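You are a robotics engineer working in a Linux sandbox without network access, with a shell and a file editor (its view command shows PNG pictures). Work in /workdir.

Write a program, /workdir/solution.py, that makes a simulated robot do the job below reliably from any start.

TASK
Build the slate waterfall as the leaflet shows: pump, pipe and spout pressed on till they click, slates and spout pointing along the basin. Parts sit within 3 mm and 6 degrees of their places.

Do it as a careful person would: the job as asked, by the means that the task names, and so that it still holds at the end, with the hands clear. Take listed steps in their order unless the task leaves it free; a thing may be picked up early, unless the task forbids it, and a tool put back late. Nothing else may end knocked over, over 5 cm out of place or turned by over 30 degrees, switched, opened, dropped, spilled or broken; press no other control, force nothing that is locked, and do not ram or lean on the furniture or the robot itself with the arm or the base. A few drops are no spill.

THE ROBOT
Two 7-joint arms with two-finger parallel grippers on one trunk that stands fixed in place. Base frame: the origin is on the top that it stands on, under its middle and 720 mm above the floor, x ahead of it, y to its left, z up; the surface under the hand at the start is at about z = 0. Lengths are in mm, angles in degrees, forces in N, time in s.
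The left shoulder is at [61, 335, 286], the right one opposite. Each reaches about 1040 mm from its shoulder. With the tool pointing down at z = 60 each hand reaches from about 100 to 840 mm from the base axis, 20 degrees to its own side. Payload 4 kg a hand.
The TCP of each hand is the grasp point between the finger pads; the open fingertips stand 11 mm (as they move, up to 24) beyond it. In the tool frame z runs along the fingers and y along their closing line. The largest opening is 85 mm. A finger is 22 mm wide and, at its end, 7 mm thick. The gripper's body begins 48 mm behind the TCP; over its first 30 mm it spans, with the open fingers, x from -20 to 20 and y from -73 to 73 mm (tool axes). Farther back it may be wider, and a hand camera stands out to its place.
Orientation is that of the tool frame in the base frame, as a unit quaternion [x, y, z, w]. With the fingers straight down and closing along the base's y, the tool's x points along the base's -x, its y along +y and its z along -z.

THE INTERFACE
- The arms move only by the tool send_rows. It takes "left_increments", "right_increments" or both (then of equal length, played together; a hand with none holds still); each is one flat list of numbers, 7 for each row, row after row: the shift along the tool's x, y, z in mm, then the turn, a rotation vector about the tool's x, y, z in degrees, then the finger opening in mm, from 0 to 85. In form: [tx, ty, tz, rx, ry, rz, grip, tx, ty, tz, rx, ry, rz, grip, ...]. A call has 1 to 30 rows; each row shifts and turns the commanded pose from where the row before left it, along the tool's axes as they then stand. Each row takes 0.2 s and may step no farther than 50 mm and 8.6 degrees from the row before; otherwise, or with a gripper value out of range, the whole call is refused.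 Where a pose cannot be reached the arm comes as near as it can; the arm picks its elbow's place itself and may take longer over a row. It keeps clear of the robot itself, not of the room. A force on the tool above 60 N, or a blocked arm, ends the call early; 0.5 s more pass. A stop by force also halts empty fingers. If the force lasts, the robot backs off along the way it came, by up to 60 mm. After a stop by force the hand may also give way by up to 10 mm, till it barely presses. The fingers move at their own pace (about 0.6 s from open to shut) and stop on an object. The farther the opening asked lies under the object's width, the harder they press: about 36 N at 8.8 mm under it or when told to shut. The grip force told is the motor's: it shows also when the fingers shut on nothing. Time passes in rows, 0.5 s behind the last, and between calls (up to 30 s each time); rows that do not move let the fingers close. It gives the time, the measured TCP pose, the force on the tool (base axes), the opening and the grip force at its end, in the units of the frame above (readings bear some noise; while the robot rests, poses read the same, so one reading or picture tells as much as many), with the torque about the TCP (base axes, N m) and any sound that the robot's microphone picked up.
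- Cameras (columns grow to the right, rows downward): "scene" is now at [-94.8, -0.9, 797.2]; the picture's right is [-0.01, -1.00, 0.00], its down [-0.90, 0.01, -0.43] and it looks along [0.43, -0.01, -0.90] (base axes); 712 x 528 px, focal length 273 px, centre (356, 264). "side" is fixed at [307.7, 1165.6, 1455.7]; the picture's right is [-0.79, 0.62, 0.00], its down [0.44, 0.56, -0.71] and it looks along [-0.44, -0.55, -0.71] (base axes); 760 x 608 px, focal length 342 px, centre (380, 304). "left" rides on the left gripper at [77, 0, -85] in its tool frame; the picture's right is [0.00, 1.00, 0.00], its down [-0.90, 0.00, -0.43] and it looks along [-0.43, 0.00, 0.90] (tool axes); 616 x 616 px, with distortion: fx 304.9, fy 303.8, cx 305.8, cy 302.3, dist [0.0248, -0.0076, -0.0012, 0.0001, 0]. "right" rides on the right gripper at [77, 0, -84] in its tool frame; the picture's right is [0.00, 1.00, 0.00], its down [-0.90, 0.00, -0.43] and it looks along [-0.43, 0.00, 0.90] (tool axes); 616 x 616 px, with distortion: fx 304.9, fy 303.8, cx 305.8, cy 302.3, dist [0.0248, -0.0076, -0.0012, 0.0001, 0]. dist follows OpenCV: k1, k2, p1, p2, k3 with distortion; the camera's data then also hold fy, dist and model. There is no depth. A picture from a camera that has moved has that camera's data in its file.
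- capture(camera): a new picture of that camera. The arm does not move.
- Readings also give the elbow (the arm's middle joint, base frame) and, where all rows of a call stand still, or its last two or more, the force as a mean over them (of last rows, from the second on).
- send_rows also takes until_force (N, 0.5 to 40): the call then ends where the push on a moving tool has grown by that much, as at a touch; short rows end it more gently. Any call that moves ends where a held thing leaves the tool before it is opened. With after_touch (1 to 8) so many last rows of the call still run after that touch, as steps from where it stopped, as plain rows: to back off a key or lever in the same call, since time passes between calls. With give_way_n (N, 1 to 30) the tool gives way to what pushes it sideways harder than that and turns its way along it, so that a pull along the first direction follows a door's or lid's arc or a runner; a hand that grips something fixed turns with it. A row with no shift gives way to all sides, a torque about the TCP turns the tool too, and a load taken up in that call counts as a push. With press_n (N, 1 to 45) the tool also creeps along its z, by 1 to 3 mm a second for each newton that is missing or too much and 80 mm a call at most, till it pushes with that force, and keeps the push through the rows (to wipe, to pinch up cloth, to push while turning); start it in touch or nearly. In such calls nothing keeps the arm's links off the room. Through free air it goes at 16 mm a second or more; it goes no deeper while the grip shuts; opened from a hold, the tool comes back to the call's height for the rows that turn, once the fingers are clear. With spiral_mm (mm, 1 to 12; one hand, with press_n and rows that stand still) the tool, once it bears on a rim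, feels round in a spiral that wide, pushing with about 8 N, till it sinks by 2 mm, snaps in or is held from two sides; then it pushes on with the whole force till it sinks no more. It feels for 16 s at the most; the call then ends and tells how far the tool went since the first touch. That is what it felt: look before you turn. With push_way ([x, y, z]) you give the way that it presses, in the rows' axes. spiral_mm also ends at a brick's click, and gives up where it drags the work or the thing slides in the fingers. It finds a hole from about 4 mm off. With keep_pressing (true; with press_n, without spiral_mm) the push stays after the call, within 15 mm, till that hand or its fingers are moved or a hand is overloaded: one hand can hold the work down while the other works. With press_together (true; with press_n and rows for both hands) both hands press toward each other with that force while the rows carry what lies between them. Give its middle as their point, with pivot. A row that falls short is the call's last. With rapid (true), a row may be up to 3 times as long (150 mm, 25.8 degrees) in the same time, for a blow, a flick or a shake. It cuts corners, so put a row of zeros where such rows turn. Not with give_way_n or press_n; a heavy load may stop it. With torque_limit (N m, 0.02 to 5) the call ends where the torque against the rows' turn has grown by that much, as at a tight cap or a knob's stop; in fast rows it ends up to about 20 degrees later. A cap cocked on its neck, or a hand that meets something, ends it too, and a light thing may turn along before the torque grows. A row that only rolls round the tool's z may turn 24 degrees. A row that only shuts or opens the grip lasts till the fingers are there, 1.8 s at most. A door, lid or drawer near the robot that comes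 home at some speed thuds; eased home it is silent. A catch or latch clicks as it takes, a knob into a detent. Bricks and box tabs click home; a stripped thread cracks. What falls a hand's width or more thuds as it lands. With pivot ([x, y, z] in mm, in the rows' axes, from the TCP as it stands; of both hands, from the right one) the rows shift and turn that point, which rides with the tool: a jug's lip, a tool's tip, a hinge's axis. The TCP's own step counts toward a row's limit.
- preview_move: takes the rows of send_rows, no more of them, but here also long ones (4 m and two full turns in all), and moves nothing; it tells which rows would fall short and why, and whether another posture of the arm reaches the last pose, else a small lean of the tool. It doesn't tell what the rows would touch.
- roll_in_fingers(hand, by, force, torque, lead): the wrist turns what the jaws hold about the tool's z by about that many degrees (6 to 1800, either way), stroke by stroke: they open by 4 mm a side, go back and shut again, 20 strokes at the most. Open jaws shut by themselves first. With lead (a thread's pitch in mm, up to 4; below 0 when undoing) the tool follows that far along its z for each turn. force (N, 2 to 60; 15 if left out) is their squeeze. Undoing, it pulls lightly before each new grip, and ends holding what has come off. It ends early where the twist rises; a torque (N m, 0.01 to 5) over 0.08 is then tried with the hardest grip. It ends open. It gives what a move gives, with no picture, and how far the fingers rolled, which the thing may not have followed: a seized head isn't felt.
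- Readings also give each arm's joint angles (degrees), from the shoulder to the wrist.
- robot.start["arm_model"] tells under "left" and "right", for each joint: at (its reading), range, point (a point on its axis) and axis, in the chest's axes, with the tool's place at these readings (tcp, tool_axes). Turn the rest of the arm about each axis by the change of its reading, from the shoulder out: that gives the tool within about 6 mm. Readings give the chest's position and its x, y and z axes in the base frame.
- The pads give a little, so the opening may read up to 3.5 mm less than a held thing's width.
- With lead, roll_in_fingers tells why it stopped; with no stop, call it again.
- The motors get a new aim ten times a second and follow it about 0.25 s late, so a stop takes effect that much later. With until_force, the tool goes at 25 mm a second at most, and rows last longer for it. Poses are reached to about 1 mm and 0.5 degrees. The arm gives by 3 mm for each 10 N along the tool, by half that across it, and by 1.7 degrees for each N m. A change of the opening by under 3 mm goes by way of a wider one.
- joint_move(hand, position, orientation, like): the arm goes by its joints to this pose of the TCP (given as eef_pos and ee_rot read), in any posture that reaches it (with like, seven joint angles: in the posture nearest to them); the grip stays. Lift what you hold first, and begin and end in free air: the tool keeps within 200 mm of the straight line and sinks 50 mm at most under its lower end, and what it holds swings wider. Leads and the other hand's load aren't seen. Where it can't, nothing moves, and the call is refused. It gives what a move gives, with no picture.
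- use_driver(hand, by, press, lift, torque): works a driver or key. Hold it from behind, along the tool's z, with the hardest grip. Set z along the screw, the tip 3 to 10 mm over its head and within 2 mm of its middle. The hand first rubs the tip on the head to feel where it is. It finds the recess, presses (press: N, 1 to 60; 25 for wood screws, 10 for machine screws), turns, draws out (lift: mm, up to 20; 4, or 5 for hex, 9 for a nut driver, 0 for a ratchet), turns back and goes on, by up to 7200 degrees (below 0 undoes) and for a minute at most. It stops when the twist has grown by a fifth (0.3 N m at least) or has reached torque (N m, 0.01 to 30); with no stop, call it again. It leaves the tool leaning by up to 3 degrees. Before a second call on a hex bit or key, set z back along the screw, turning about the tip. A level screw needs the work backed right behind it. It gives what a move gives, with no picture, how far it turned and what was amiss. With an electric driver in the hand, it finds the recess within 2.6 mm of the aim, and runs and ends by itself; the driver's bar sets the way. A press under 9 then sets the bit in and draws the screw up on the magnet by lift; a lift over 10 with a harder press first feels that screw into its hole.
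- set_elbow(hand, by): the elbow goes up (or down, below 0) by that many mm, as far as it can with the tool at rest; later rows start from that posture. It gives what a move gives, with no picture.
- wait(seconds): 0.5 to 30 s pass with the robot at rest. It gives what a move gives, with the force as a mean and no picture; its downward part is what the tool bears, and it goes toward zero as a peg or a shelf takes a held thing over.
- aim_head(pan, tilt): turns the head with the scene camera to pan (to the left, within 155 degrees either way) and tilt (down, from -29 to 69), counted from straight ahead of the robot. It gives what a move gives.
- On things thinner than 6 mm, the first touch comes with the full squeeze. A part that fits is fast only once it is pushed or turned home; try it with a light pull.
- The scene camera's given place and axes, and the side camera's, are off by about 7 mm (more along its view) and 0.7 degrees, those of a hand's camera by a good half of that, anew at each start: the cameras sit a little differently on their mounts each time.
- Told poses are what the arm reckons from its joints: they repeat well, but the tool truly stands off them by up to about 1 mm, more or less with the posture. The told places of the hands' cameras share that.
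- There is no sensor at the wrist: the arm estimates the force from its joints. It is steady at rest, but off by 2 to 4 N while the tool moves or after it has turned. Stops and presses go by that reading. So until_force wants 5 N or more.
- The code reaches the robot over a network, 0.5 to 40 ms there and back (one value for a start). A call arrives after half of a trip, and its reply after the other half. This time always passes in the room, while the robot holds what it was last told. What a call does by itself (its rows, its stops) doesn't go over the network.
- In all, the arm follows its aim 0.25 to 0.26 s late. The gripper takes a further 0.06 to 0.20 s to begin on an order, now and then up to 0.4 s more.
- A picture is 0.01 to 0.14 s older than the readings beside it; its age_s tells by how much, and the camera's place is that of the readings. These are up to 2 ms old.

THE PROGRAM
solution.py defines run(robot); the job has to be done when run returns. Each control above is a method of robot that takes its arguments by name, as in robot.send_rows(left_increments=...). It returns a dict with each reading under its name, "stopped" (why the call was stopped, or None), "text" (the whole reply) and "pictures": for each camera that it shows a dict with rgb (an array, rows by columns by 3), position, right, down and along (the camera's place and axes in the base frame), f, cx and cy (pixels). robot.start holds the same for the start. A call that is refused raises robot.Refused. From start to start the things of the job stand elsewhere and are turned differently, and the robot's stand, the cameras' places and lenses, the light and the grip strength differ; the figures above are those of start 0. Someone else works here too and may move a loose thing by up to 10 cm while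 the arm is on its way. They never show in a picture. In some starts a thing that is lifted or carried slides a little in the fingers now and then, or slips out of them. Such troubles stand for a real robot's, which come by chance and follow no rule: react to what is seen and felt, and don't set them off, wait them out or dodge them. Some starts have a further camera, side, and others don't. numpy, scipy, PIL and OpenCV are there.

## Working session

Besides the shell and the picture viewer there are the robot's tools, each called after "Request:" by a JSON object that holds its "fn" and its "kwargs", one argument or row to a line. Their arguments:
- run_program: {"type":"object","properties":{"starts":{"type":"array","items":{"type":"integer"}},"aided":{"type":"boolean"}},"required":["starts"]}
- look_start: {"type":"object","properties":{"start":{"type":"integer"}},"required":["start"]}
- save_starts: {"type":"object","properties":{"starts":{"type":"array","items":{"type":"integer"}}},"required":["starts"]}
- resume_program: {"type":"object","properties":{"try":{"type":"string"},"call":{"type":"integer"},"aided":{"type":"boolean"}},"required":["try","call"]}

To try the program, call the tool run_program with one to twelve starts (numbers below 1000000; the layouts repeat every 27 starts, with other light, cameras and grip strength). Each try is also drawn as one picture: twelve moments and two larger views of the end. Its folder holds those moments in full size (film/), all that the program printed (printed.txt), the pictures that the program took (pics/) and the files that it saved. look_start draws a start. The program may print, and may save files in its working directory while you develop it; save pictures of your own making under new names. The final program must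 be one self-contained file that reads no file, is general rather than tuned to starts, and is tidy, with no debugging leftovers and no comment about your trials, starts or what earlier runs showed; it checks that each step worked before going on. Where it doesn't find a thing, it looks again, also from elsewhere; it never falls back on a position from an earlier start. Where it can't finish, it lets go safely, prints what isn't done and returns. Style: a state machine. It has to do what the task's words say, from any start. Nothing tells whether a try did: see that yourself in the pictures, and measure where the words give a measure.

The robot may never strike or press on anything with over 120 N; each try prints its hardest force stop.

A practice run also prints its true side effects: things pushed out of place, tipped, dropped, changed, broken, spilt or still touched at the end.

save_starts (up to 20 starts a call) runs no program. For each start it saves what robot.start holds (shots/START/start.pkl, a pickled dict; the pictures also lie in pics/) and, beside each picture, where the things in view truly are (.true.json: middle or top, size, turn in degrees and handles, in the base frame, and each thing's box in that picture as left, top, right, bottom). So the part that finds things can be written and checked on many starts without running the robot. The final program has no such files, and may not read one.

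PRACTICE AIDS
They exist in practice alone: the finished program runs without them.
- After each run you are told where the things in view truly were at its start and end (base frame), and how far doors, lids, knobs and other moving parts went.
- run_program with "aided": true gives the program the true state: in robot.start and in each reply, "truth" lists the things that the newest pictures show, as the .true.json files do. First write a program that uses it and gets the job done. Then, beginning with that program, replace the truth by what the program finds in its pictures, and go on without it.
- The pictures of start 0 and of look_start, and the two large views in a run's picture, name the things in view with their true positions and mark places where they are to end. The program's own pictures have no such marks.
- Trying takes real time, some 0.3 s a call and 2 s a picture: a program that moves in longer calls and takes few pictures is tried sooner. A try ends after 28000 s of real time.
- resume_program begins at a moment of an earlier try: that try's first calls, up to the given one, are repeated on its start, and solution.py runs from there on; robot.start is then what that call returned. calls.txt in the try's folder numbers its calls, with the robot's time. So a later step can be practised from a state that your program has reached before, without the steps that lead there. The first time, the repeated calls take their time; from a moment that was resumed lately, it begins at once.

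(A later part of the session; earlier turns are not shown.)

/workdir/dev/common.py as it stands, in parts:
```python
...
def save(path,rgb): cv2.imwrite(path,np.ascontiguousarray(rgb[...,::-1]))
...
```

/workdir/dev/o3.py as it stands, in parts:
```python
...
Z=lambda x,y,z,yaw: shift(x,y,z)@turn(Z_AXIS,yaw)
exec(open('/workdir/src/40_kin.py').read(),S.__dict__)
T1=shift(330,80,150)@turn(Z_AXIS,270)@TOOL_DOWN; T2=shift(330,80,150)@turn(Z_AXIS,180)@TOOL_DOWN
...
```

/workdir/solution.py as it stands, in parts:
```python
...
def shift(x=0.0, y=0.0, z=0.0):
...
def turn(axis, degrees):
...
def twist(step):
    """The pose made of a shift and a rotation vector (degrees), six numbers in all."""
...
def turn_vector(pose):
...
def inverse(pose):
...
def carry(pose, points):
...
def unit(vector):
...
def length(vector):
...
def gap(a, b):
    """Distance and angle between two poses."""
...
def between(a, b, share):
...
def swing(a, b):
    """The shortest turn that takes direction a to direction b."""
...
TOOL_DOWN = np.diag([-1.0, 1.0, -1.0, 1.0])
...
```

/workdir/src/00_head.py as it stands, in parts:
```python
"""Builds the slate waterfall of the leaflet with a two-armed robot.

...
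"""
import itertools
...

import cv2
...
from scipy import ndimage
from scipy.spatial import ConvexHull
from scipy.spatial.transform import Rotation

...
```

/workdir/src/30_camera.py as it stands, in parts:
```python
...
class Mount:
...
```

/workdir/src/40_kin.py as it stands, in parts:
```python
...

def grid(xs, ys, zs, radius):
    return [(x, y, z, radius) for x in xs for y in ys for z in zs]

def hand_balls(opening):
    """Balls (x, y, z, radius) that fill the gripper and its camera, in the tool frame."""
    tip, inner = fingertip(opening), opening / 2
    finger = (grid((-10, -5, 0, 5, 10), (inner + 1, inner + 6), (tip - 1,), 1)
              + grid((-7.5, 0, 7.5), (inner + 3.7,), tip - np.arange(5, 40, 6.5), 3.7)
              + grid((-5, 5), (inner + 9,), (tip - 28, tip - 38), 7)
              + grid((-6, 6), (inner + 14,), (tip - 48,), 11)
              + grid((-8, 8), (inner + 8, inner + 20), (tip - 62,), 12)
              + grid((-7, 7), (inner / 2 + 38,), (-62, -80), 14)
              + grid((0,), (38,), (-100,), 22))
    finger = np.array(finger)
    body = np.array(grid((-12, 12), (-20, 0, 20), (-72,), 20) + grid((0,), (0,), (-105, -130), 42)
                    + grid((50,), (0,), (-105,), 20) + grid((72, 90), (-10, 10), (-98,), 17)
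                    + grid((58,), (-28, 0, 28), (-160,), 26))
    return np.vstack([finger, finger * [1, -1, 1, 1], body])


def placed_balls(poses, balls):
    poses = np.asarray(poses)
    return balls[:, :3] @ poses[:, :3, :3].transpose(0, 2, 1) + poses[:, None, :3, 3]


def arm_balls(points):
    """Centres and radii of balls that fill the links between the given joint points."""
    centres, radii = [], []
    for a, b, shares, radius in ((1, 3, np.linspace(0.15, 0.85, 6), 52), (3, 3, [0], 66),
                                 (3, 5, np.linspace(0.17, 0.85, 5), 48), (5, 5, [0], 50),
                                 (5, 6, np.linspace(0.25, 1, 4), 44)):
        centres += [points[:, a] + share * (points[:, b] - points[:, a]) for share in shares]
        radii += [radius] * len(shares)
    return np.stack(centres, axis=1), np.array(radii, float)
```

View /tmp/a.png

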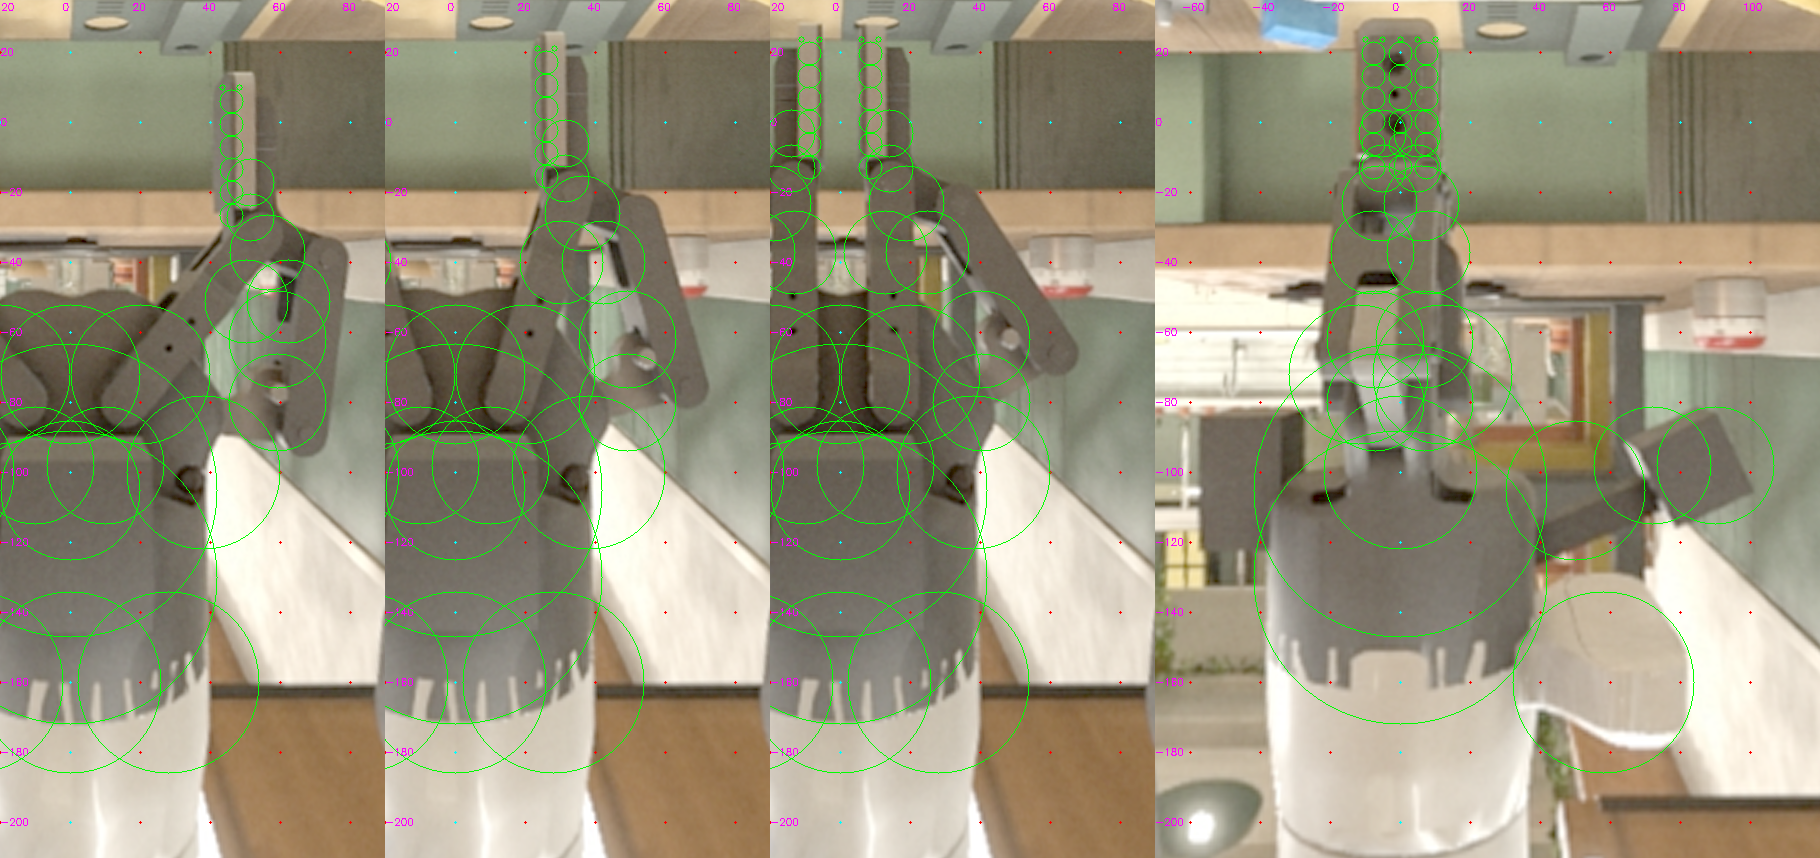

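View /tmp/b.png

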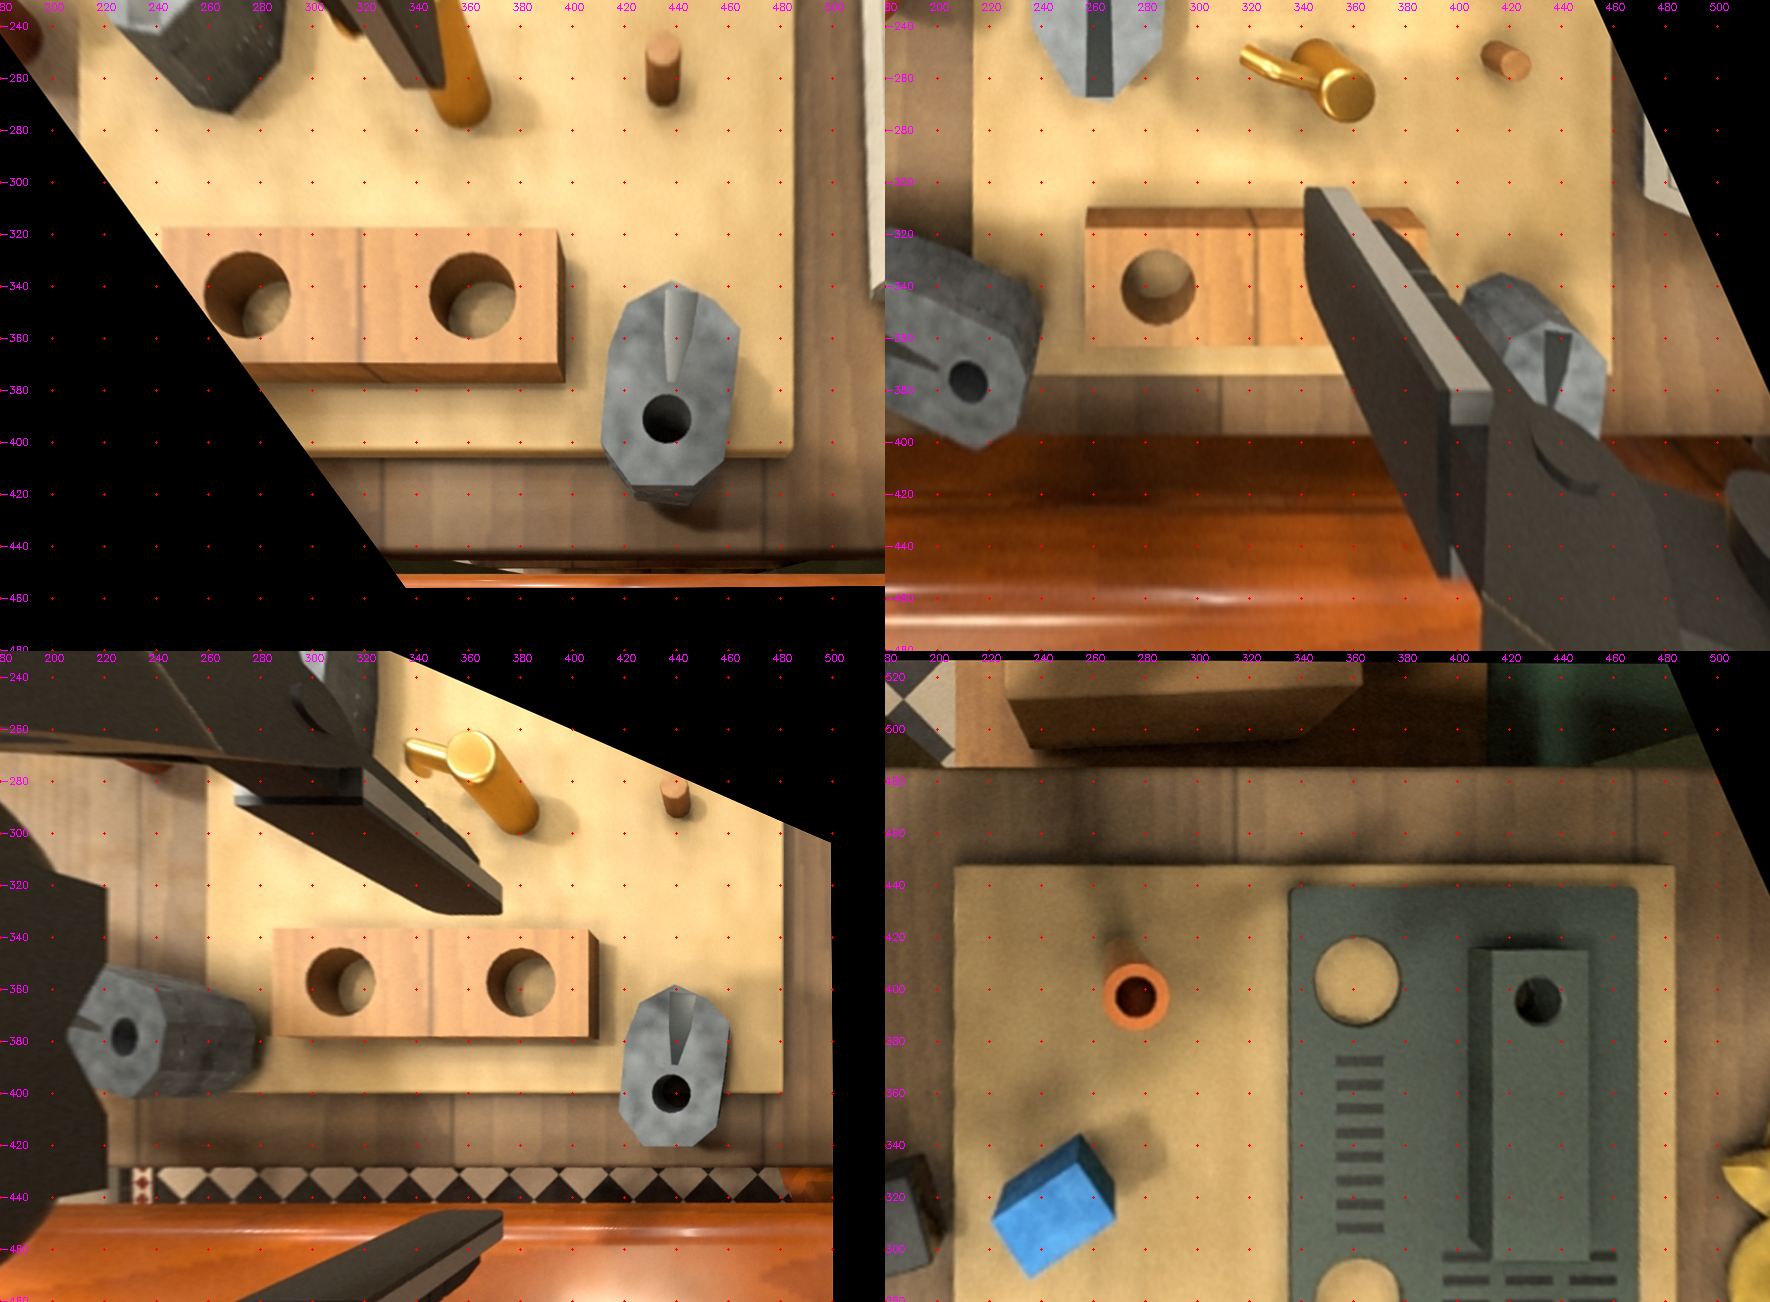

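```bash
cd /workdir
cat > src/20_shapes.py <<'E'
# ---------------------------------------------------------------- shapes

def ring(radius, z, x=0.0, y=0.0, sides=32):
    angles = np.linspace(0, 2 * np.pi, sides, endpoint=False)
    return np.c_[x + radius * np.cos(angles), y + radius * np.sin(angles), np.full(sides, float(z))]


def oblong(x0, x1, y0, y1, z):
    return np.array([(x0, y0, z), (x1, y0, z), (x1, y1, z), (x0, y1, z)], float)


def block(x0, x1, y0, y1, z0, z1, bevel=0.0):
    insets = bevel * (1 - np.eye(3))
    return np.array([corner for dx, dy, dz in insets
                     for corner in itertools.product((x0 + dx, x1 - dx), (y0 + dy, y1 - dy), (z0 + dz, z1 - dz))])


def lathe(*profile):
    return np.vstack([ring(radius, z) for radius, z in profile])


def rod(start, end, radius):
    span = np.subtract(end, start)
    return carry(shift(*start) @ swing(Z_AXIS, span), lathe((radius, 0), (radius, length(span))))


OUTLINE, CREASE, MARK = range(3)


class Shape:
    """Convex solids with holes and dark marks, and the points along their edges that a camera can see.

    Each edge point lies between two faces. It is on the outline where just one of them faces the camera;
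    creases and the borders of marks also show where both do.
    """

    def __init__(self, solids, holes=(), marks=(), spacing=2.0, creases_above=np.inf):
        self.solids = [(np.asarray(corners, float), colour) for corners, colour in solids]
        self.corners = np.vstack([corners for corners, _ in self.solids])
        self.middle = (self.corners.min(axis=0) + self.corners.max(axis=0)) / 2
        self.radius = float(length(self.corners - self.middle).max())
        hulls = [ConvexHull(corners) for corners, _ in self.solids]
        self.planes = [np.unique(hull.equations.round(5), axis=0) for hull in hulls]
        edges = [edge for index, hull in enumerate(hulls) for edge in self.hull_edges(hull, index, creases_above)]
        for loop, face, kind in [(loop, face, OUTLINE) for loop, face in holes] + [(m, Z_AXIS, MARK) for m in marks]:
            for a, b in zip(loop, np.roll(loop, -1, axis=0)):
                inward = unit(np.cross(Z_AXIS, b - a))
                edges.append((a, b, face, face if kind == MARK else inward, inward, kind, 0))
        rows = []
        for a, b, first, second, outward, kind, solid in edges:
            count = max(1, round(length(b - a) / spacing))
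            rows += [(*(a + (b - a) * (i + 0.5) / count), *unit(b - a), *first, *second, *outward, kind, solid,
                      length(b - a) / count) for i in range(count)]
        rows = np.array(rows)
        buried = np.zeros(len(rows), bool)
        for index, planes in enumerate(self.planes):
            depth = (rows[:, :3] @ planes[:, :3].T + planes[:, 3]).max(axis=1)
            buried |= (depth < 0.05) & (rows[:, 16] != index) & (rows[:, 15] != MARK)
        rows = rows[~buried]
        self.points, self.tangents, self.first, self.second, self.outward = np.split(rows[:, :15], 5, axis=1)
        self.kinds, self.solid_of, self.spans = rows[:, 15].astype(int), rows[:, 16].astype(int), rows[:, 17]

    @staticmethod
    def hull_edges(hull, index, creases_above):
        normals = hull.equations[:, :3]
        for face, neighbours in enumerate(hull.neighbors):
            for opposite, other in enumerate(neighbours):
                bend = normals[face] @ normals[other]
                if other > face and bend < 1 - 1e-6:
                    a, b = hull.points[np.delete(hull.simplices[face], opposite)]
                    kind = CREASE if bend < 0.5 and min(a[2], b[2]) > creases_above else OUTLINE
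                    yield a, b, normals[face], normals[other], unit(normals[face] + normals[other]), kind, index

    def hides(self, points, eye, grown=0.0):
        """Which of the points (in the shape's frame) the solids hide from the eye."""
        hidden = np.zeros(len(points), bool)
        for planes in self.planes:
            here = points @ planes[:, :3].T + planes[:, 3] - grown
            there = planes[:, :3] @ eye + planes[:, 3] - grown
            crossing = here / np.where(np.abs(here - there) < 1e-9, 1e-9, here - there)
            enters = np.where(here > 0, np.where(there > 0, 2.0, crossing), 0.0).max(axis=1)
            leaves = np.where((here <= 0) & (there > 0), crossing, 1.0).min(axis=1)
            hidden |= enters < leaves
        return hidden

    def seen_from(self, eye):
        """Indices of the edge points that show from the eye, and which of them are on the outline."""
        sight = eye - self.points
        first, second = (np.sum(sight * normals, axis=1) > 0 for normals in (self.first, self.second))
        index = np.flatnonzero((first != second) | (first & (self.kinds != OUTLINE)))
        index = index[~self.hides(self.points[index], eye, -0.05)]
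        return index, (first != second)[index]


E
cat > src/25_parts.py <<'E'
# ---------------------------------------------------------------- the kit

@dataclass(eq=False)
class Grip:
    tool: np.ndarray            # the tool's pose in the part's frame
    width: float
    cost: float
    fits: bool                  # whether the part can be fitted with it, not merely moved


@dataclass(eq=False)
class Part:
    name: str
    shape: Shape
    colour: str
    boxes: list                 # lowest and highest corners of the boxes that enclose it
    seat: np.ndarray = None     # its place in the basin's frame
    grips: list = field(default_factory=list)
    twins: tuple = (np.eye(4),)  # the turns that leave it looking the same
    entry: float = 0.0          # the height over its seat at which it meets what guides it
    clicks: bool = False
    pose: np.ndarray = None
    fitted: bool = False

    @property
    def round(self):
        return len(self.twins) > 4

    @property
    def middle(self):
        return carry(self.pose, self.shape.middle)

    def obstacles(self, pose=None):
        return [(self.pose if pose is None else pose, low, high) for low, high in self.boxes]

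    def balls(self):
        """Balls over the surface of its boxes."""
        balls = []
        for low, high in self.boxes:
            spans = [np.linspace(a + 2, b - 2, int((b - a) / 18) + 2) for a, b in zip(low, high)]
            balls += grid(*spans, 2.5)
        return np.array(balls)


def grid(xs, ys, zs, radius):
    return [(x, y, z, radius) for x in xs for y in ys for z in zs]


def spins(count):
    return tuple(turn(Z_AXIS, 360 * i / count) for i in range(count))


def grips(point, width, depth, headings=(0,), cost=0.0, fits=True, most_lean=60):
    """Grips on a point that lies `depth` behind the fingertips, leaning about the closing line."""
    return [Grip(shift(*point) @ turn(Z_AXIS, angle) @ turn(Y_AXIS, lean) @ TOOL_DOWN @ shift(z=depth - fingertip(width)),
                 width, cost + (lean / 30) ** 2, fits)
            for angle in headings for lean in range(-most_lean, most_lean + 1, 10)]


PIPE_X, PIPE_Y = -55.0, 18.0
FLOOR, LEDGE, PLINTH = 4.0, 51.0, 74.0
POT_HOLES = ((-58.0, -40.0), (62.0, -40.0))


def make_basin():
    walls = [((-97, 66.5, 0), (97, 73, 56)), ((-97, -73, 0), (97, -66.5, 56)),
             ((96.5, -67, 0), (103, 67, 56)), ((-103, -67, 0), (-96.5, 67, 56))]
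    ledges = [((-103, 61, 0), (103, 73, LEDGE)), ((-103, -73, 0), (103, -61, LEDGE)),
              ((91, -73, 0), (103, 73, LEDGE)), ((-103, -73, 0), (-91, 73, LEDGE))]
    bars = [(-84.7, -78.7, -6.5, 42.5), (-31.3, -24.6, -6.5, 42.5), (0.6, 6.6, -6.5, 42.5), (-84.7, -24.6, -6.5, 0.3),
            (-84.7, -24.6, 35.7, 42.5), (-24.6, 6.6, -6.5, -0.6), (-24.6, 6.6, 36.6, 42.5)]
    solids = [(block(*np.ravel(wall, "F")), "basin") for wall in walls]
    solids += [(block(*bar, FLOOR, 12), "slate") for bar in bars]
    boxes = walls + ledges + [((-85, -7, 0), (7, 43, 12)), ((-97, -67, 0), (97, 67, FLOOR))]
    return Part("basin", Shape(solids, spacing=3.5), "basin", boxes)


def make_pump():
    shape = Shape([(block(-23, 23, -17, 17, 0, 27, bevel=1), "pump"), (lathe((4.5, 27), (4.5, 37), (3.3, 40)), "slate")])
    return Part("pump", shape, "pump", [((-23, -17, 0), (23, 17, 27)), ((-5, -5, 27), (5, 5, 40))],
                shift(PIPE_X, PIPE_Y, FLOOR), twins=spins(2), entry=8, clicks=True,
                grips=grips((0, 0, 21), 34, 9) + grips((0, 0, 17), 34, 9, fits=False)
                + grips((0, 0, 17), 46, 9, (90,), 0.5, fits=False))


def make_filter():
    shape = Shape([(block(-12, 12, -18, 18, -17, 17), "filter")], creases_above=-99)
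    return Part("filter block", shape, "filter", [((-12, -18, -17), (12, 18, 17))], shift(-12, PIPE_Y, FLOOR + 17),
                twins=spins(2), entry=8,
                grips=grips((0, 0, 8), 36, 10) + grips((0, 0, 3), 36, 8, fits=False)
                + grips((0, 0, 3), 24, 8, (90,), fits=False))


def make_pipe():
    shape = Shape([(lathe((7, 0), (7, 129)), "pipe")], marks=[ring(4.5, 129)])
    return Part("pipe", shape, "pipe", [((-7, -7, 0), (7, 7, 129))], shift(PIPE_X, PIPE_Y, FLOOR + 27),
                grips((0, 0, 100), 14, 17, most_lean=80), spins(24), entry=13, clicks=True)


def make_grate():
    slots = [(x, -40) for x in range(-29, 35, 9)] + [(x, y) for x in range(45, 91, 9) for y in (0, 24, 48)]
    marks = [oblong(x - 2, x + 2, y - 9, y + 9, 5) for x, y in slots] + [ring(8, 23, PIPE_X, PIPE_Y)]
    holes = [(ring(16.5, z, x, y), face) for x, y in POT_HOLES for z, face in ((5, Z_AXIS), (0, -Z_AXIS))]
    boxes = [((-96, -66, 0), (96, 66, 5)), ((-72, 1, 5), (38, 35, 23))]
    shape = Shape([(block(*np.ravel(box, "F")), "grate") for box in boxes], holes, marks, spacing=4.5)
    return Part("grate", shape, "grate", boxes, shift(z=LEDGE), entry=FLOOR + 156 - LEDGE,
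                grips=grips((-2, PIPE_Y, 17), 34, 9) + grips((-2, PIPE_Y, 20), 34, 7, cost=1))


def make_slate(name, outline, thickness, wedge_end, level):
    top = np.c_[outline, np.full(len(outline), thickness)]
    bend = (12 + wedge_end) / 2
    wedge = [(12, -1.3), (bend, -4.4), (wedge_end, -5.3), (wedge_end, 5.3), (bend, 4.4), (12, 1.3)]
    marks = [ring(7.9, thickness), np.c_[wedge, np.full(6, thickness)]]
    shape = Shape([(np.vstack([top, top * [1, 1, 0]]), "slate")], marks=marks, creases_above=1)
    low, high = shape.corners.min(axis=0), shape.corners.max(axis=0)
    point, width = (shape.middle[0] - 2, 0, thickness - 6), high[1] - low[1] + 1
    return Part(name, shape, "slate", [(low, high)], shift(PIPE_X, PIPE_Y, level), entry=FLOOR + 156 - level,
                grips=grips(point, width, 9) + grips(point, width, 9, (180,), fits=False))


def make_spout():
    shape = Shape([(lathe((11, 0), (11, 23), (9, 25.5)), "brass"), (rod((0, 0, 20), (28, 0, 20), 4), "brass"),
                   (rod((27, 0, 20.5), (36.5, 0, 11.5), 4), "brass")], spacing=1.5)
    return Part("spout", shape, "brass", [((-11, -11, 0), (11, 11, 26)), ((11, -4, 8), (39, 4, 24))],
                shift(PIPE_X, PIPE_Y, FLOOR + 144), entry=12, clicks=True,
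                grips=grips((0, 0, 16), 22, 10, (0, 180)) + grips((0, 0, 16), 22, 10, (-30, 30, 150, 210), 0.5))


def make_fern(name, hole):
    shape = Shape([(lathe((13.5, 0), (16.5, 22)), "pot"), (lathe((19.4, 22), (19.4, 36)), "pot")])
    return Part(name, shape, "pot", [((-14, -14, 0), (14, 14, 22)), ((-18, -18, 22), (18, 18, 92))],
                shift(*hole, LEDGE + 5 - 22), grips((0, 0, 33), 39, 7), spins(24), entry=22)


def make_kit():
    """The parts in the order of the leaflet."""
    long_outline = [(-21.4, 8), (-20.7, -11), (-11.5, -26), (43, -27.2), (79.3, -26.3), (106.3, -10.5), (108.6, 4),
                    (87.8, 23.8), (48, 27.2), (-9.7, 26.3)]
    medium_outline = [(-21.5, 8), (-20.5, -11.5), (-10.7, -22.5), (29, -24), (57.8, -23.8), (74.3, -11), (77, 3),
                      (59.3, 19.8), (32, 23.3), (-10.5, 22.7)]
    short_outline = [(-22.6, 8.7), (-20.3, -11), (-11.1, -20), (12, -20.8), (30.9, -20.3), (41.4, -8.7), (44.4, 4),
                     (35.4, 17), (20.4, 21.3), (-9.9, 20.2)]
    return [make_pump(), make_filter(), make_pipe(), make_grate(),
            make_slate("long slate", long_outline, 20, 106.8, PLINTH),
            make_slate("medium slate", medium_outline, 22, 74, PLINTH + 20),
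            make_slate("short slate", short_outline, 22, 41.3, PLINTH + 42),
            make_spout(), make_fern("first fern", POT_HOLES[0]), make_fern("second fern", POT_HOLES[1])]


# The board's frame has its origin in the middle of its top, x toward the pot rack and y toward the wall.
BOARD = ((-425, -140, -10), (425, 140, 0))
RACK = ((351, -70, 0), (399, 50 + 20, 22))
BENCH = ((-465, -430, -60), (465, 375, -10))
FURNITURE = (BOARD, BENCH, RACK,
             ((282, 82, 0), (294, 94, 13)),              # peg
             ((-535, 70, 560), (370, 380, 660)),         # shelf overhead
             ((-2000, 370, -700), (2000, 600, 2000)),    # wall
             ((-2000, -330, -700), (-465, 380, 152)),    # counter beside the bench
             ((-2000, -330, 150), (-530, 380, 220)),     # what stands on the counter
             ((468, -1000, -60), (2000, 380, 30)),       # table beside the bench
             ((700, -200, 30), (2000, 380, 250)))        # what stands on the table
LEAFLET_ZONE = (shift(0, 156, -10) @ turn(X_AXIS, -30), (-465, 0, 0), (465, 200, 310))


E
sed -i 's/RACK = .*/RACK = ((351, -90, 0), (399, 50, 22))/' src/25_parts.py
python3 - <<'E'
s=open('/workdir/src/40_kin.py').read()
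a=s.index('def grid('); 
s=s[:a]+'''def hand_balls(opening):
    """Balls (x, y, z, radius) that fill the gripper and its camera, in the tool frame."""
    tip, inner = fingertip(opening), opening / 2
    finger = (grid((-9, -4.5, 0, 4.5, 9), (inner + 1.5, inner + 6), (tip - 1.5,), 1.5)
              + grid((-7.3, 0, 7.3), (inner + 3.7,), tip - np.arange(6, 36, 7), 3.7)
              + grid((-3.5, 3.5), (inner + 9,), tip - np.arange(12, 40, 8), 4.5))
    for y, z in np.linspace((inner + 12, tip - 47), (16, -80), 4):
        finger += grid((-11, 0, 11), (y,), (z,), 8.5)
    for y, z in np.linspace((inner + 24, tip - 52), (56 + opening / 10, -63 - 0.29 * opening), 4):
        finger += grid((-6, 6), (y,), (z,), 8.5)
    finger = np.array(finger + grid((0,), (40,), (-82,), 14))
    body = (grid((-8, 8), (-10, 10), (-59, -76), 12) + grid((-22, 22), (-18, 18), (-97,), 15)
            + grid((0,), (0,), (-118, -140), 40) + grid((-45,), (-8, 8), (-96, -112), 16)
            + grid((53,), (0,), (-110,), 17) + grid((81,), (-8, 8), (-99,), 19) + grid((58,), (-26, 0, 26), (-155,), 27))
    return np.vstack([finger, finger * [1, -1, 1, 1], body])


def placed_balls(poses, balls):
    poses = np.asarray(poses)
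    return balls[:, :3] @ poses[:, :3, :3].transpose(0, 2, 1) + poses[:, None, :3, 3], balls[:, 3]


def arm_balls(points, axes):
    """Centres and radii of balls that fill the links between the given joints."""
    centres, radii = [], []
    for a, b, shares, radius in ((1, 3, np.linspace(0.2, 0.88, 6), 54), (3, 5, np.linspace(0.17, 0.85, 5), 52),
                                 (5, 6, np.linspace(0.25, 1, 4), 42)):
        centres += [points[:, a] + share * (points[:, b] - points[:, a]) for share in shares]
        radii += [radius] * len(shares)
    for joint, offset, radius in ((3, 30, 56), (5, 20, 45)):
        centres += [points[:, joint] + side * offset * axes[:, joint] for side in (-1, 1)]
        radii += [radius] * 2
    return np.stack(centres, axis=1), np.array(radii, float)


def beam(start, end, radius):
    """A box around the line from start to end."""
    span = end - start
    return shift(*start) @ swing(Z_AXIS, span + 1e-6), (-radius,) * 3, (radius, radius, length(span) + radius)


'''
open('/workdir/src/40_kin.py','w').write(s)
E
cat > src/50_arm.py <<'E'
# ---------------------------------------------------------------- moving an arm

class Setback(Exception):
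    """A step did not work out; the state machine takes stock and tries again."""


class Arm:
    """One arm: its readings, straight moves, planned moves and pictures."""

    def __init__(self, name, robot, readings):
        self.name, self.robot, self.readings = name, robot, readings
        chest = shift(*readings["chest position"])
        chest[:3, :3] = np.array(readings["chest axes"]).T
        self.chain = Chain(readings["arm_model"][name], chest)
        self.mount = Mount()
        self.opening = 85.0
        self.load = None            # the part in the fingers
        self.load_pose = None       # and its pose in the tool frame

    def reading(self, key):
        return np.array(self.readings[f"{self.name}_{key}"], float)

    @property
    def pose(self):
        pose = shift(*self.reading("eef_pos"))
        pose[:3, :3] = Rotation.from_quat(self.reading("ee_rot")).as_matrix()
        return pose

    @property
    def joints(self):
        return self.reading("joint angles")

    @property
    def width(self):
        return float(self.reading("width"))

    def balls(self):
        """Balls that fill the hand and what it holds."""
        if self.load is None:
            return hand_balls(self.opening)
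        load = self.load.balls()
        return np.vstack([hand_balls(self.width), np.c_[carry(self.load_pose, load[:, :3]), load[:, 3]]])

    def body(self):
        """The arm as an obstacle for the other one."""
        tools, points, _ = self.chain.forward(self.joints)
        links = [beam(points[0, a], points[0, b], 60) for a, b in ((1, 3), (3, 5), (5, 6))]
        return links + [(tools[0], (-60, -80, -180), (105, 80, 25))]

    def play(self, rows, **options):
        for first in range(0, len(rows), 30):
            flat = [float(value) for row in rows[first:first + 30] for value in (*row, self.opening)]
            reply = self.robot.send_rows(**{f"{self.name}_increments": flat}, **options)
            self.readings.update(reply)
            if reply["stopped"]:
                break
        return reply

    def slide(self, target, pace=25.0, **options):
        """Moves in a straight line, by `pace` mm a row at the most."""
        start = self.pose
        distance, angle = gap(start, target)
        count = int(max(distance / pace, angle / 6)) + 1
        poses = [between(start, target, i / count) for i in range(count + 1)]
        steps = [inverse(a) @ b for a, b in zip(poses, poses[1:])]
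        return self.play([(*step[:3, 3], *turn_vector(step)) for step in steps], **options)

    def settle_at(self, target, pace=25.0):
        """Moves to the target through free air and takes out what the arm falls short by."""
        for _ in range(3):
            reply = self.slide(target, pace)
            distance, angle = gap(self.pose, target)
            if reply["stopped"] or (distance < 0.35 and angle < 0.25):
                break
        return reply

    def set_fingers(self, opening):
        self.opening = float(np.clip(opening, 0, 85))
        return self.play([np.zeros(6)])

    def swing_to(self, joints):
        tool = self.chain.forward(joints)[0][0]
        reply = self.robot.joint_move(hand=self.name, position=tool[:3, 3].tolist(), like=joints.tolist(),
                                      orientation=Rotation.from_matrix(tool[:3, :3]).as_quat().tolist())
        self.readings.update(reply)
        return reply


class Space:
    """What one arm has to keep clear of, and the postures and routes that do so."""

    def __init__(self, arm, boxes):
        self.arm, self.chain = arm, arm.chain
        foot = beam(self.chain.shoulder * [1, 1, 0], self.chain.shoulder, 52)
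        self.for_links, self.for_hand = Boxes(boxes), Boxes(boxes + [foot])

    def hand_room(self, tools, balls):
        return self.for_hand.clearance(*placed_balls(tools, balls))

    def link_room(self, joints, balls):
        """Clearance of the links from the surroundings, and of the hand from its own upper arm."""
        tools, points, axes = self.chain.forward(joints)
        centres, radii = placed_balls(tools, balls)
        shoulder, upper = points[:, None, 1], points[:, None, 3] - points[:, None, 1]
        share = np.clip(np.sum((centres - shoulder) * upper, axis=2) / np.sum(upper * upper, axis=2), 0, 1)
        own = (length(centres - shoulder - share[..., None] * upper) - radii - 75).min(axis=1)
        return np.minimum(self.for_links.clearance(*arm_balls(points, axes)), own)

    def room(self, joints, balls):
        return np.minimum(self.hand_room(self.chain.forward(joints)[0], balls), self.link_room(joints, balls))

    def reach(self, tracks, balls):
        """For each track of tool poses: the posture to begin it in, and the strain of following it."""
        tracks = np.asarray(tracks)
        first, strain = np.zeros((len(tracks), 7)), np.full(len(tracks), np.inf)
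        for elbow_turn, bend in ((0, 60), (0, -40), (35, 60), (-35, 60)):
            open_ = np.flatnonzero(np.isinf(strain))
            if not len(open_):
                break
            joints, good = self.chain.postures(tracks[open_, 0], elbow_turn, bend)
            first[open_], worst = joints, np.zeros(len(open_))
            for k in range(tracks.shape[1]):
                before = joints
                joints, reached = self.chain.solve(tracks[open_, k], before, rounds=10)
                room = self.link_room(joints, balls)
                slack = np.minimum(joints - self.chain.low, self.chain.high - joints).min(axis=1)
                good &= reached & (room > 4) & (np.abs(joints - before).max(axis=1) < 40) & (joints[:, 3] > 14)
                worst = np.maximum(worst, np.clip(1 - slack / 8, 0, 1) + np.clip(1 - room / 20, 0, 1)
                                   + np.clip(2 - joints[:, 3] / 20, 0, 2) + np.clip(1 - np.abs(joints[:, 5]) / 15, 0, 1))
            strain[open_[good]] = worst[good] + abs(elbow_turn) / 70
        return first, strain

    def route(self, goal, margin=14.0):
        """The postures to pass through on the way to the goal, or None."""
        start, balls = self.arm.joints, self.arm.balls()
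        end_room = np.minimum(self.room([start, goal], balls) - 1.5, margin)
        end_points = self.chain.forward([start, goal])[0][:, :3, 3]

        def clear(joints):
            tools = self.chain.forward(joints)[0]
            needed = (end_room + 0.15 * length(tools[:, None, :3, 3] - end_points)).min(axis=1)
            return self.room(joints, balls) >= np.minimum(needed, margin), tools[:, :3, 3]

        def passable(a, b):
            travel = np.abs(b - a) @ [12, 12, 9, 9, 5, 6, 2]
            free, points = clear(np.linspace(a, b, int(travel / 25) + 3))
            stray = length(points - np.linspace(points[0], points[-1], len(points))).max()
            return free.all() and stray < 150 and points[:, 2].min() > points[[0, -1], 2].min() - 35

        if passable(start, goal):
            return [goal]
        nodes = self.waypoints(start, goal)
        nodes = np.vstack([start, goal, nodes[clear(nodes)[0]]])
        points = self.chain.forward(nodes)[0][:, :3, 3]
        costs = np.abs(nodes[:, None] - nodes).max(axis=2) + length(points[:, None] - points) / 8 + 25
        passed = set()
        for _ in range(500):
            previous = dijkstra(costs, indices=1, return_predecessors=True)[1]
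            if previous[0] < 0:
                break
            path = [0]
            while path[-1] != 1:
                path.append(previous[path[-1]])
            for a, b in zip(path, path[1:]):
                if (a, b) not in passed and not passable(nodes[a], nodes[b]):
                    costs[a, b] = costs[b, a] = np.inf
                    break
                passed.add((a, b))
            else:
                return list(nodes[path[1:]])
        return None

    def waypoints(self, start, goal):
        """Postures above the ends and along the way between them, some drawn in toward the robot."""
        seeds, targets = [], []
        for share in (0, 0.25, 0.5, 0.75, 1):
            joints = start + share * (goal - start)
            tool = self.chain.forward(joints)[0][0]
            sideways = [(0, 0), (70, 0), (-70, 0), (0, 70), (0, -70), (-150, 0)]
            for rise, (x, y) in itertools.product((-40, 0, 35, 75, 120, 170), sideways):
                seeds.append(joints)
                targets.append(shift(x, y, rise) @ tool)
        return self.chain.solve(targets, seeds, rounds=12)[0]


E
sed -i 's/^from scipy.spatial import ConvexHull/from scipy.sparse.csgraph import dijkstra\nfrom scipy.spatial import ConvexHull/' src/00_head.py
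cat > src/60_plan.py <<'E'
# ---------------------------------------------------------------- choosing a grip

@dataclass(eq=False)
class Transfer:
    """One way to take a part from where it lies to a goal."""
    arm: Arm
    grip: Grip
    twin: np.ndarray            # the turn of the part's frame that the grip refers to
    opening: float
    back_off: float
    pick_joints: np.ndarray
    goal: np.ndarray
    goal_joints: np.ndarray
    cost: float


LIFT = 45.0                     # how far a part is raised straight up before it is carried
HOVER = 14.0                    # how far over its entry a part is held before it is lowered
RELEASE = 9.0                   # how much wider than a part the fingers open to let it go


def tightness(room):
    """The cost of a clearance: nothing when ample, infinite when there is none."""
    return np.where(room > 0.7, 3 * np.clip(1 - room / 6, 0, 1) ** 2 + np.clip(0.5 - room / 24, 0, 1), np.inf)


def back_off(part, grip):
    """How far the tool has to draw back along its axis till the fingertips are clear of the part."""
    corners = np.vstack([block(*np.ravel(box, "F")) for box in part.boxes])
    nearest = carry(inverse(grip.tool), corners)[:, 2].min()
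    return float(np.clip(fingertip(grip.width) - nearest + 14, 40, 85))


def cheapest_tracks(space, tracks, costs, balls):
    """For each grip (first axis), the cheapest of its tracks (second axis): index, posture and cost."""
    joints, costs = np.zeros((*costs.shape, 7)), costs.copy()
    open_ = np.isfinite(costs)
    if open_.any():
        joints[open_], strain = space.reach(tracks[open_], balls)
        costs[open_] += strain + (joints[open_][:, 6] / 200) ** 2
    best, rows = costs.argmin(axis=1), np.arange(len(costs))
    return best, joints[rows, best], costs[rows, best]


def pick_options(space, part, pose, choices):
    """For each grip: the best twin and opening to take the part with, the posture before it and the cost."""
    tracks, costs, openings = [], [], []
    for grip in choices:
        tools = pose @ np.array(part.twins) @ grip.tool
        away = back_off(part, grip)
        track = np.stack([tools @ shift(z=-away), tools @ shift(z=-away / 2), tools, shift(z=LIFT) @ tools], axis=1)
        cost = [tightness(space.hand_room(track.reshape(-1, 4, 4), hand_balls(grip.width + spare)).reshape(-1, 4).min(axis=1))
                + extra for spare, extra in ((18, 0), (8, 0.7))]
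        tracks.append(track)
        costs.append(np.min(cost, axis=0) + 3 * (1 + tools[:, 2, 2]) ** 2)
        openings.append(grip.width + np.where(cost[0] <= cost[1], 18, 8))
    best, joints, costs = cheapest_tracks(space, np.array(tracks), np.array(costs), hand_balls(60))
    return best, np.array(openings)[np.arange(len(best)), best], joints, costs


def place_options(space, part, goals, height, choices):
    """For each grip: the best of the goals to lower the part onto from that height, the posture and the cost."""
    tracks, costs = [], []
    for grip in choices:
        tools = np.array(goals) @ grip.tool
        track = np.stack([shift(z=height * share) @ tools for share in (1, 0.66, 0.33, 0)]
                         + [tools @ shift(z=-back_off(part, grip))], axis=1)
        room = space.hand_room(track.reshape(-1, 4, 4), hand_balls(grip.width + RELEASE))
        tracks.append(track)
        costs.append(tightness(room.reshape(-1, 5).min(axis=1)))
    return cheapest_tracks(space, np.array(tracks), np.array(costs), hand_balls(60))


def transfers(space, part, goals, height, choices):
    """The ways in which one arm can bring the part to one of the goals."""
    twins, openings, pick_joints, pick_costs = pick_options(space, part, part.pose, choices)
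    usable = np.flatnonzero(np.isfinite(pick_costs))
    if not len(usable):
        return []
    options = zip(usable, *place_options(space, part, goals, height, [choices[i] for i in usable]))
    return [Transfer(space.arm, choices[i], part.twins[twins[i]], openings[i], back_off(part, choices[i]), pick_joints[i],
                     goals[goal], joints, choices[i].cost + pick_costs[i] + cost)
            for i, goal, joints, cost in options if np.isfinite(cost)]


E
cat > dev/truthpose.py <<'E'
TRUE_NAMES={'pump':'water pump','filter block':'filter block','pipe':'riser pipe','grate':'basin grate','long slate':'long slate','medium slate':'medium slate','short slate':'short slate','spout':'brass spout','first fern':'potted button fern','second fern':'potted button fern','basin':'waterfall basin'}
TRUE_MID={'pump':(0,0,20.3),'filter block':(0,0,0),'pipe':(0,0,64.7),'grate':(0,0,11.7),'long slate':(43.0,0.4,10),'medium slate':(27.5,0,11),'short slate':(11.5,0.3,11),'spout':(14,0,14),'first fern':(0,0,46),'second fern':(0,0,46),'basin':(0,0,28)}
def true_thing(truth,name):
    c=[t for t in truth if t['name']==TRUE_NAMES[name]]
    if not c: return None
    return c[-1] if name=='second fern' else c[0]
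def true_pose(truth,name):
    t=true_thing(truth,name)
    return None if t is None else shift(*t['centre'])@turn(Z_AXIS,t['yaw'])@shift(*-np.array(TRUE_MID[name]))
E
cat > dev/exp3.py <<'E'
import time
def run(robot):
    rd=dict(robot.start); arms={h:Arm(h,robot,rd) for h in HANDS}
    kit=make_kit(); basin=make_basin()
    for p in kit+[basin]: p.pose=true_pose(rd['truth'],p.name)
    board=basin.pose@shift(85,0,0)
    def space(arm,skip=None):
        other=[a for a in arms.values() if a is not arm][0]
        B=[(board,*b) for b in FURNITURE]+[(board@LEAFLET_ZONE[0],*LEAFLET_ZONE[1:]),(np.eye(4),(-110,-55,0),(55,55,900))]+other.body()
        for p in kit+[basin]:
            if p is not skip and p is not arm.load: B+=p.obstacles()
        return Space(arm,B)
    def say(tag,arm,r):
        extra=[l for l in r['text'].split('\n') if not l.startswith(('left','right','chest','head','time'))]
        print(' ',tag,r['time'],arm.pose[:3,3],'F',arm.reading('force'),'w',arm.width,arm.reading('finger_force'),r['stopped'],extra)
    def go(arm,q):
        path=space(arm).route(q)
        for j in path:
            r=arm.swing_to(j)
            if r['stopped']: say('swing',arm,r)
    def goto(arm,T):
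        q,c=space(arm).reach([[T]],arm.balls()); assert np.isfinite(c[0]); go(arm,q[0])
    def park(arm): goto(arm,shift(280,330 if arm.name=='left' else -330,230)@turn(Z_AXIS,180)@TOOL_DOWN)
    def tell(arm,p):
        r=robot.capture(camera=arm.name); t=true_thing(r['truth'],p.name); b=true_thing(r['truth'],'basin'); print('   truth',t and (t['centre'],t['yaw'],t['tilt'],t['foot_top_z']),b and b['centre'])
    for a in arms.values(): a.slide(shift(*(a.pose[:3,3]*[0,0,-1]+[-40,0,250]))@a.pose)
    for a in arms.values(): park(a)
    last=None
    for p in kit:
        arm=arms['left' if kit.index(p)<4 else 'right']
        if last and last is not arm: park(last)
        last=arm; t=time.process_time()
        T=transfers(space(arm,p),p,[basin.pose@p.seat@s for s in p.twins],p.entry+HOVER,[g for g in p.grips if g.fits])
        if not T: print(p.name,'no plan'); continue
        T=min(T,key=lambda t:t.cost); print(p.name,'cost',T.cost,'grip',T.grip.tool[:3,2].round(2),T.opening,'cpu',time.process_time()-t)
        arm.set_fingers(T.opening); go(arm,T.pick_joints); tell(arm,p)
        G=p.pose@T.twin@T.grip.tool
        say('down',arm,arm.settle_at(G,15))
        say('grip',arm,arm.set_fingers(0)); tell(arm,p)
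        arm.load,arm.load_pose=p,inverse(T.grip.tool)
        say('lift',arm,arm.slide(shift(z=LIFT)@arm.pose,10))
        go(arm,T.goal_joints)
        S=T.goal@T.grip.tool
        say('hover',arm,arm.settle_at(shift(z=p.entry+5)@S)); tell(arm,p)
        say('lower',arm,arm.slide(shift(z=-8)@S,4,until_force=6)); print('   left',(arm.pose[:3,3]-S[:3,3]).round(1)); tell(arm,p)
        if p.clicks or arm.pose[2,3]-S[2,3]>5:
            way=(-arm.pose[2,:3]).tolist()
            say('press',arm,arm.play([np.zeros(6)]*5,press_n=25 if p.clicks else 8,spiral_mm=4,push_way=way)); print('   left',(arm.pose[:3,3]-S[:3,3]).round(1)); tell(arm,p)
        say('open',arm,arm.set_fingers(T.grip.width+RELEASE)); arm.load=None; p.pose=T.goal
        say('back',arm,arm.slide(arm.pose@shift(z=-T.back_off),15)); tell(arm,p)
    park(last)
E
cat src/*.py dev/truthpose.py dev/exp3.py > solution.py
cat > dev/fake.py <<'E'
import pickle,json,numpy as np,sys
sys.path.insert(0,'/workdir')
import solution as S
from scipy.spatial.transform import Rotation
class F:
    class Refused(Exception): pass
    def __init__(s,n):
        s.start=pickle.load(open(f'/workdir/shots/{n}/start.pkl','rb')); s.start['truth']=json.load(open(f'/workdir/shots/{n}/pics/000_scene.true.json'))['things']
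        s.r=dict(s.start); s.r['text']=''; s.a={h:S.Arm(h,None,s.r) for h in S.HANDS}
    def set(s,h,q):
        T=s.a[h].chain.forward(q)[0][0]; s.r[h+'_joint angles']=q; s.r[h+'_eef_pos']=T[:3,3].round(1); s.r[h+'_ee_rot']=Rotation.from_matrix(T[:3,:3]).as_quat(); return dict(s.r)
    def joint_move(s,hand,position,orientation,like): print('   jm',np.round(position),np.round(like)); return s.set(hand,np.array(like))
    def capture(s,camera): return dict(s.r)
    def send_rows(s,**k):
        h='left' if 'left_increments' in k else 'right'; T=s.a[h].pose; q=s.a[h].joints
        for row in np.reshape(k[h+'_increments'],(-1,7)):
            T=T@S.twist(row); q=s.a[h].chain.solve([T],[q])[0][0]; s.r[h+'_width']=max(row[6],30)
        return s.set(h,q)
S.run(F(int(sys.argv[1])))
E
time python3 dev/fake.py 19 | grep -v '^  [a-z]\|truth\|left'
```

```text
   jm [280. 330. 230.] [ -0.  -7.   0. 128.  -0.  58.   0.]
   jm [ 280. -330.  230.] [ -0.  -7.   0. 128.   0.  58.   0.]
pump cost 1.3544024521956346 grip [ 0.  0. -1.] 52 cpu 0.2009563070000001
   jm [165. -32.  77.] [ 74.  30.  -0. 118.  -0.  33.   6.]
   jm [262. 103. 149.] [ 48.  13.  -0. 126.   0.  41.  39.]
   jm [365. 165.  72.] [ 28.  28.  -0. 124.  -0.  28.  62.]
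filter block cost 3.505479991828703 grip [ 0.34  0.   -0.94] 44 cpu 0.14174769499999984
   jm [276. 223. 155.] [ 24.   9.  -1. 131.  -1.  46.  41.]
   jm [243. 335.  85.] [ -5.  24.  -0. 134.  -3.  41.  -3.]
   jm [365. 117. 149.] [ 45.  30.  -1. 103.  16.  63.  34.]
   jm [365. 117.  74.] [ 46.  38.   0. 106.  18.  52.  31.]
pipe cost 0.17098661970777737 grip [ 0.17  0.   -0.98] 32 cpu 0.9823187200000001
   jm [334. 299. 161.] [  5.  17.  -4. 119.   3.  56.   0.]
   jm [283. 418. 178.] [-21.   9.   0. 125.   1.  56.   5.]
   jm [278. 316. 244.] [  8.  -1.  -1. 121.   4.  68.  26.]
   jm [365. 164. 176.] [ 36.  19.   0. 111.  10.  56.  48.]
grate cost 0.8955609004765883 grip [ 0.  0. -1.] 52 cpu 0.09014114399999995
   jm [339. 241. 172.] [ 20.  12.  -1. 122.   4.  50. -23.]
   jm [420. 347.  82.] [ -3.  28.  -0. 121.  -0.  32. -87.]
   jm [276. 286. 236.] [   9.   -7.   -2.  127.   -0.   60. -101.]
   jm [365. 112. 216.] [  35.   15.   -0.  107.   -0.   58. -125.]
   jm [348. 168. 224.] [ 26.   9.  -4. 113.   1.  58. -75.]
   jm [280. 330. 230.] [ -0.  -7.   0. 128.  -0.  58.   0.]
long slate cost 3.0141286449866085 grip [ 0.17  0.   -0.98] 73.4 cpu 0.2404625349999998
   jm [ 263. -195.   74.] [ 43.  23.   0. 136.  15.  29.  33.]
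   jm [365.  55. 209.] [55. 35.  0. 77.  6. 77. 33.]
   jm [365. 125. 209.] [59. 43.  0. 61.  5. 84. 30.]
medium slate cost 0.5640687488358681 grip [ 0.  0. -1.] 66.3 cpu 0.14355408299999972
   jm [401.  42. 137.] [48. 39. -0. 84.  2. 62. 42.]
   jm [ 347. -186.   79.] [ 26.  25.  -0. 128.   0.  27.  64.]
   jm [246.  61. 247.] [63. 20. -2. 93.  1. 67. 25.]
   jm [365. 139. 213.] [57. 38.  0. 69. -0. 72. 33.]
short slate cost 0.7421868794522191 grip [-0.17  0.   -0.98] 61.1 cpu 0.08787551700000051
   jm [401.  14. 174.] [47. 31. -0. 90.  4. 59.  3.]
   jm [446. -91.  79.] [  38.   37.    0.  102.   15.   43. -108.]
   jm [333.  94. 249.] [57. 25. -0. 85. -1. 64. -5.]
   jm [365. 154. 213.] [54. 34. -0. 78. -7. 60. 38.]
spout cost 1.3684877160970104 grip [-0.17  0.   -0.98] 40 cpu 0.28099986100000063
   jm [349.  98. 250.] [ 57.  27.  -0.  82.   3.  66. -26.]
   jm [463.  48.  80.] [ 48.  44.   0.  86.  13.  47. -80.]
   jm [470.  45. 120.] [ 47.  41.  -1.  83.  12.  53. -78.]
   jm [355. 106. 221.] [ 58.  30.  -0.  83.   4.  62. -27.]
   jm [365. 162. 214.] [55. 35. -0. 76. -7. 61. 38.]
first fern cost 2.810980012254028 grip [ 0.34  0.   -0.94] 57 cpu 0.5669730160000004
   jm [372. -22. 188.] [ 41.  24.  -1. 100.  -5.  55.  23.]
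   jm [ 253. -396.  136.] [-20.  18.  -0. 127.  -0.  55.  -1.]
   jm [245. -25. 227.] [ 45.  21. -35. 103.  26.  72.  46.]
   jm [302. 168. 128.] [ 54.  45. -35.  87.  51.  62.  71.]
second fern cost 0.4544594136698987 grip [ 0.  0. -1.] 57 cpu 0.5623149709999993
   jm [299.  29. 223.] [ 45.  26. -32.  96.  30.  69.  52.]
   jm [ 367. -350.  139.] [ -4.  15.  -0. 126.   0.  39.   4.]
   jm [ 332. -159.  151.] [ 31.  15.  -1. 123.   0.  42. -17.]
   jm [307.  48. 129.] [ 57.  31.   0. 101.   0.  48. -27.]
   jm [ 289. -169.  216.] [ 32.   3.  -3. 122.   0.  55. -20.]
   jm [ 280. -330.  230.] [ -0.  -7.   0. 128.   0.  58.   0.]
real	0m9.147s
user	0m9.178s
sys	0m0.150s
```

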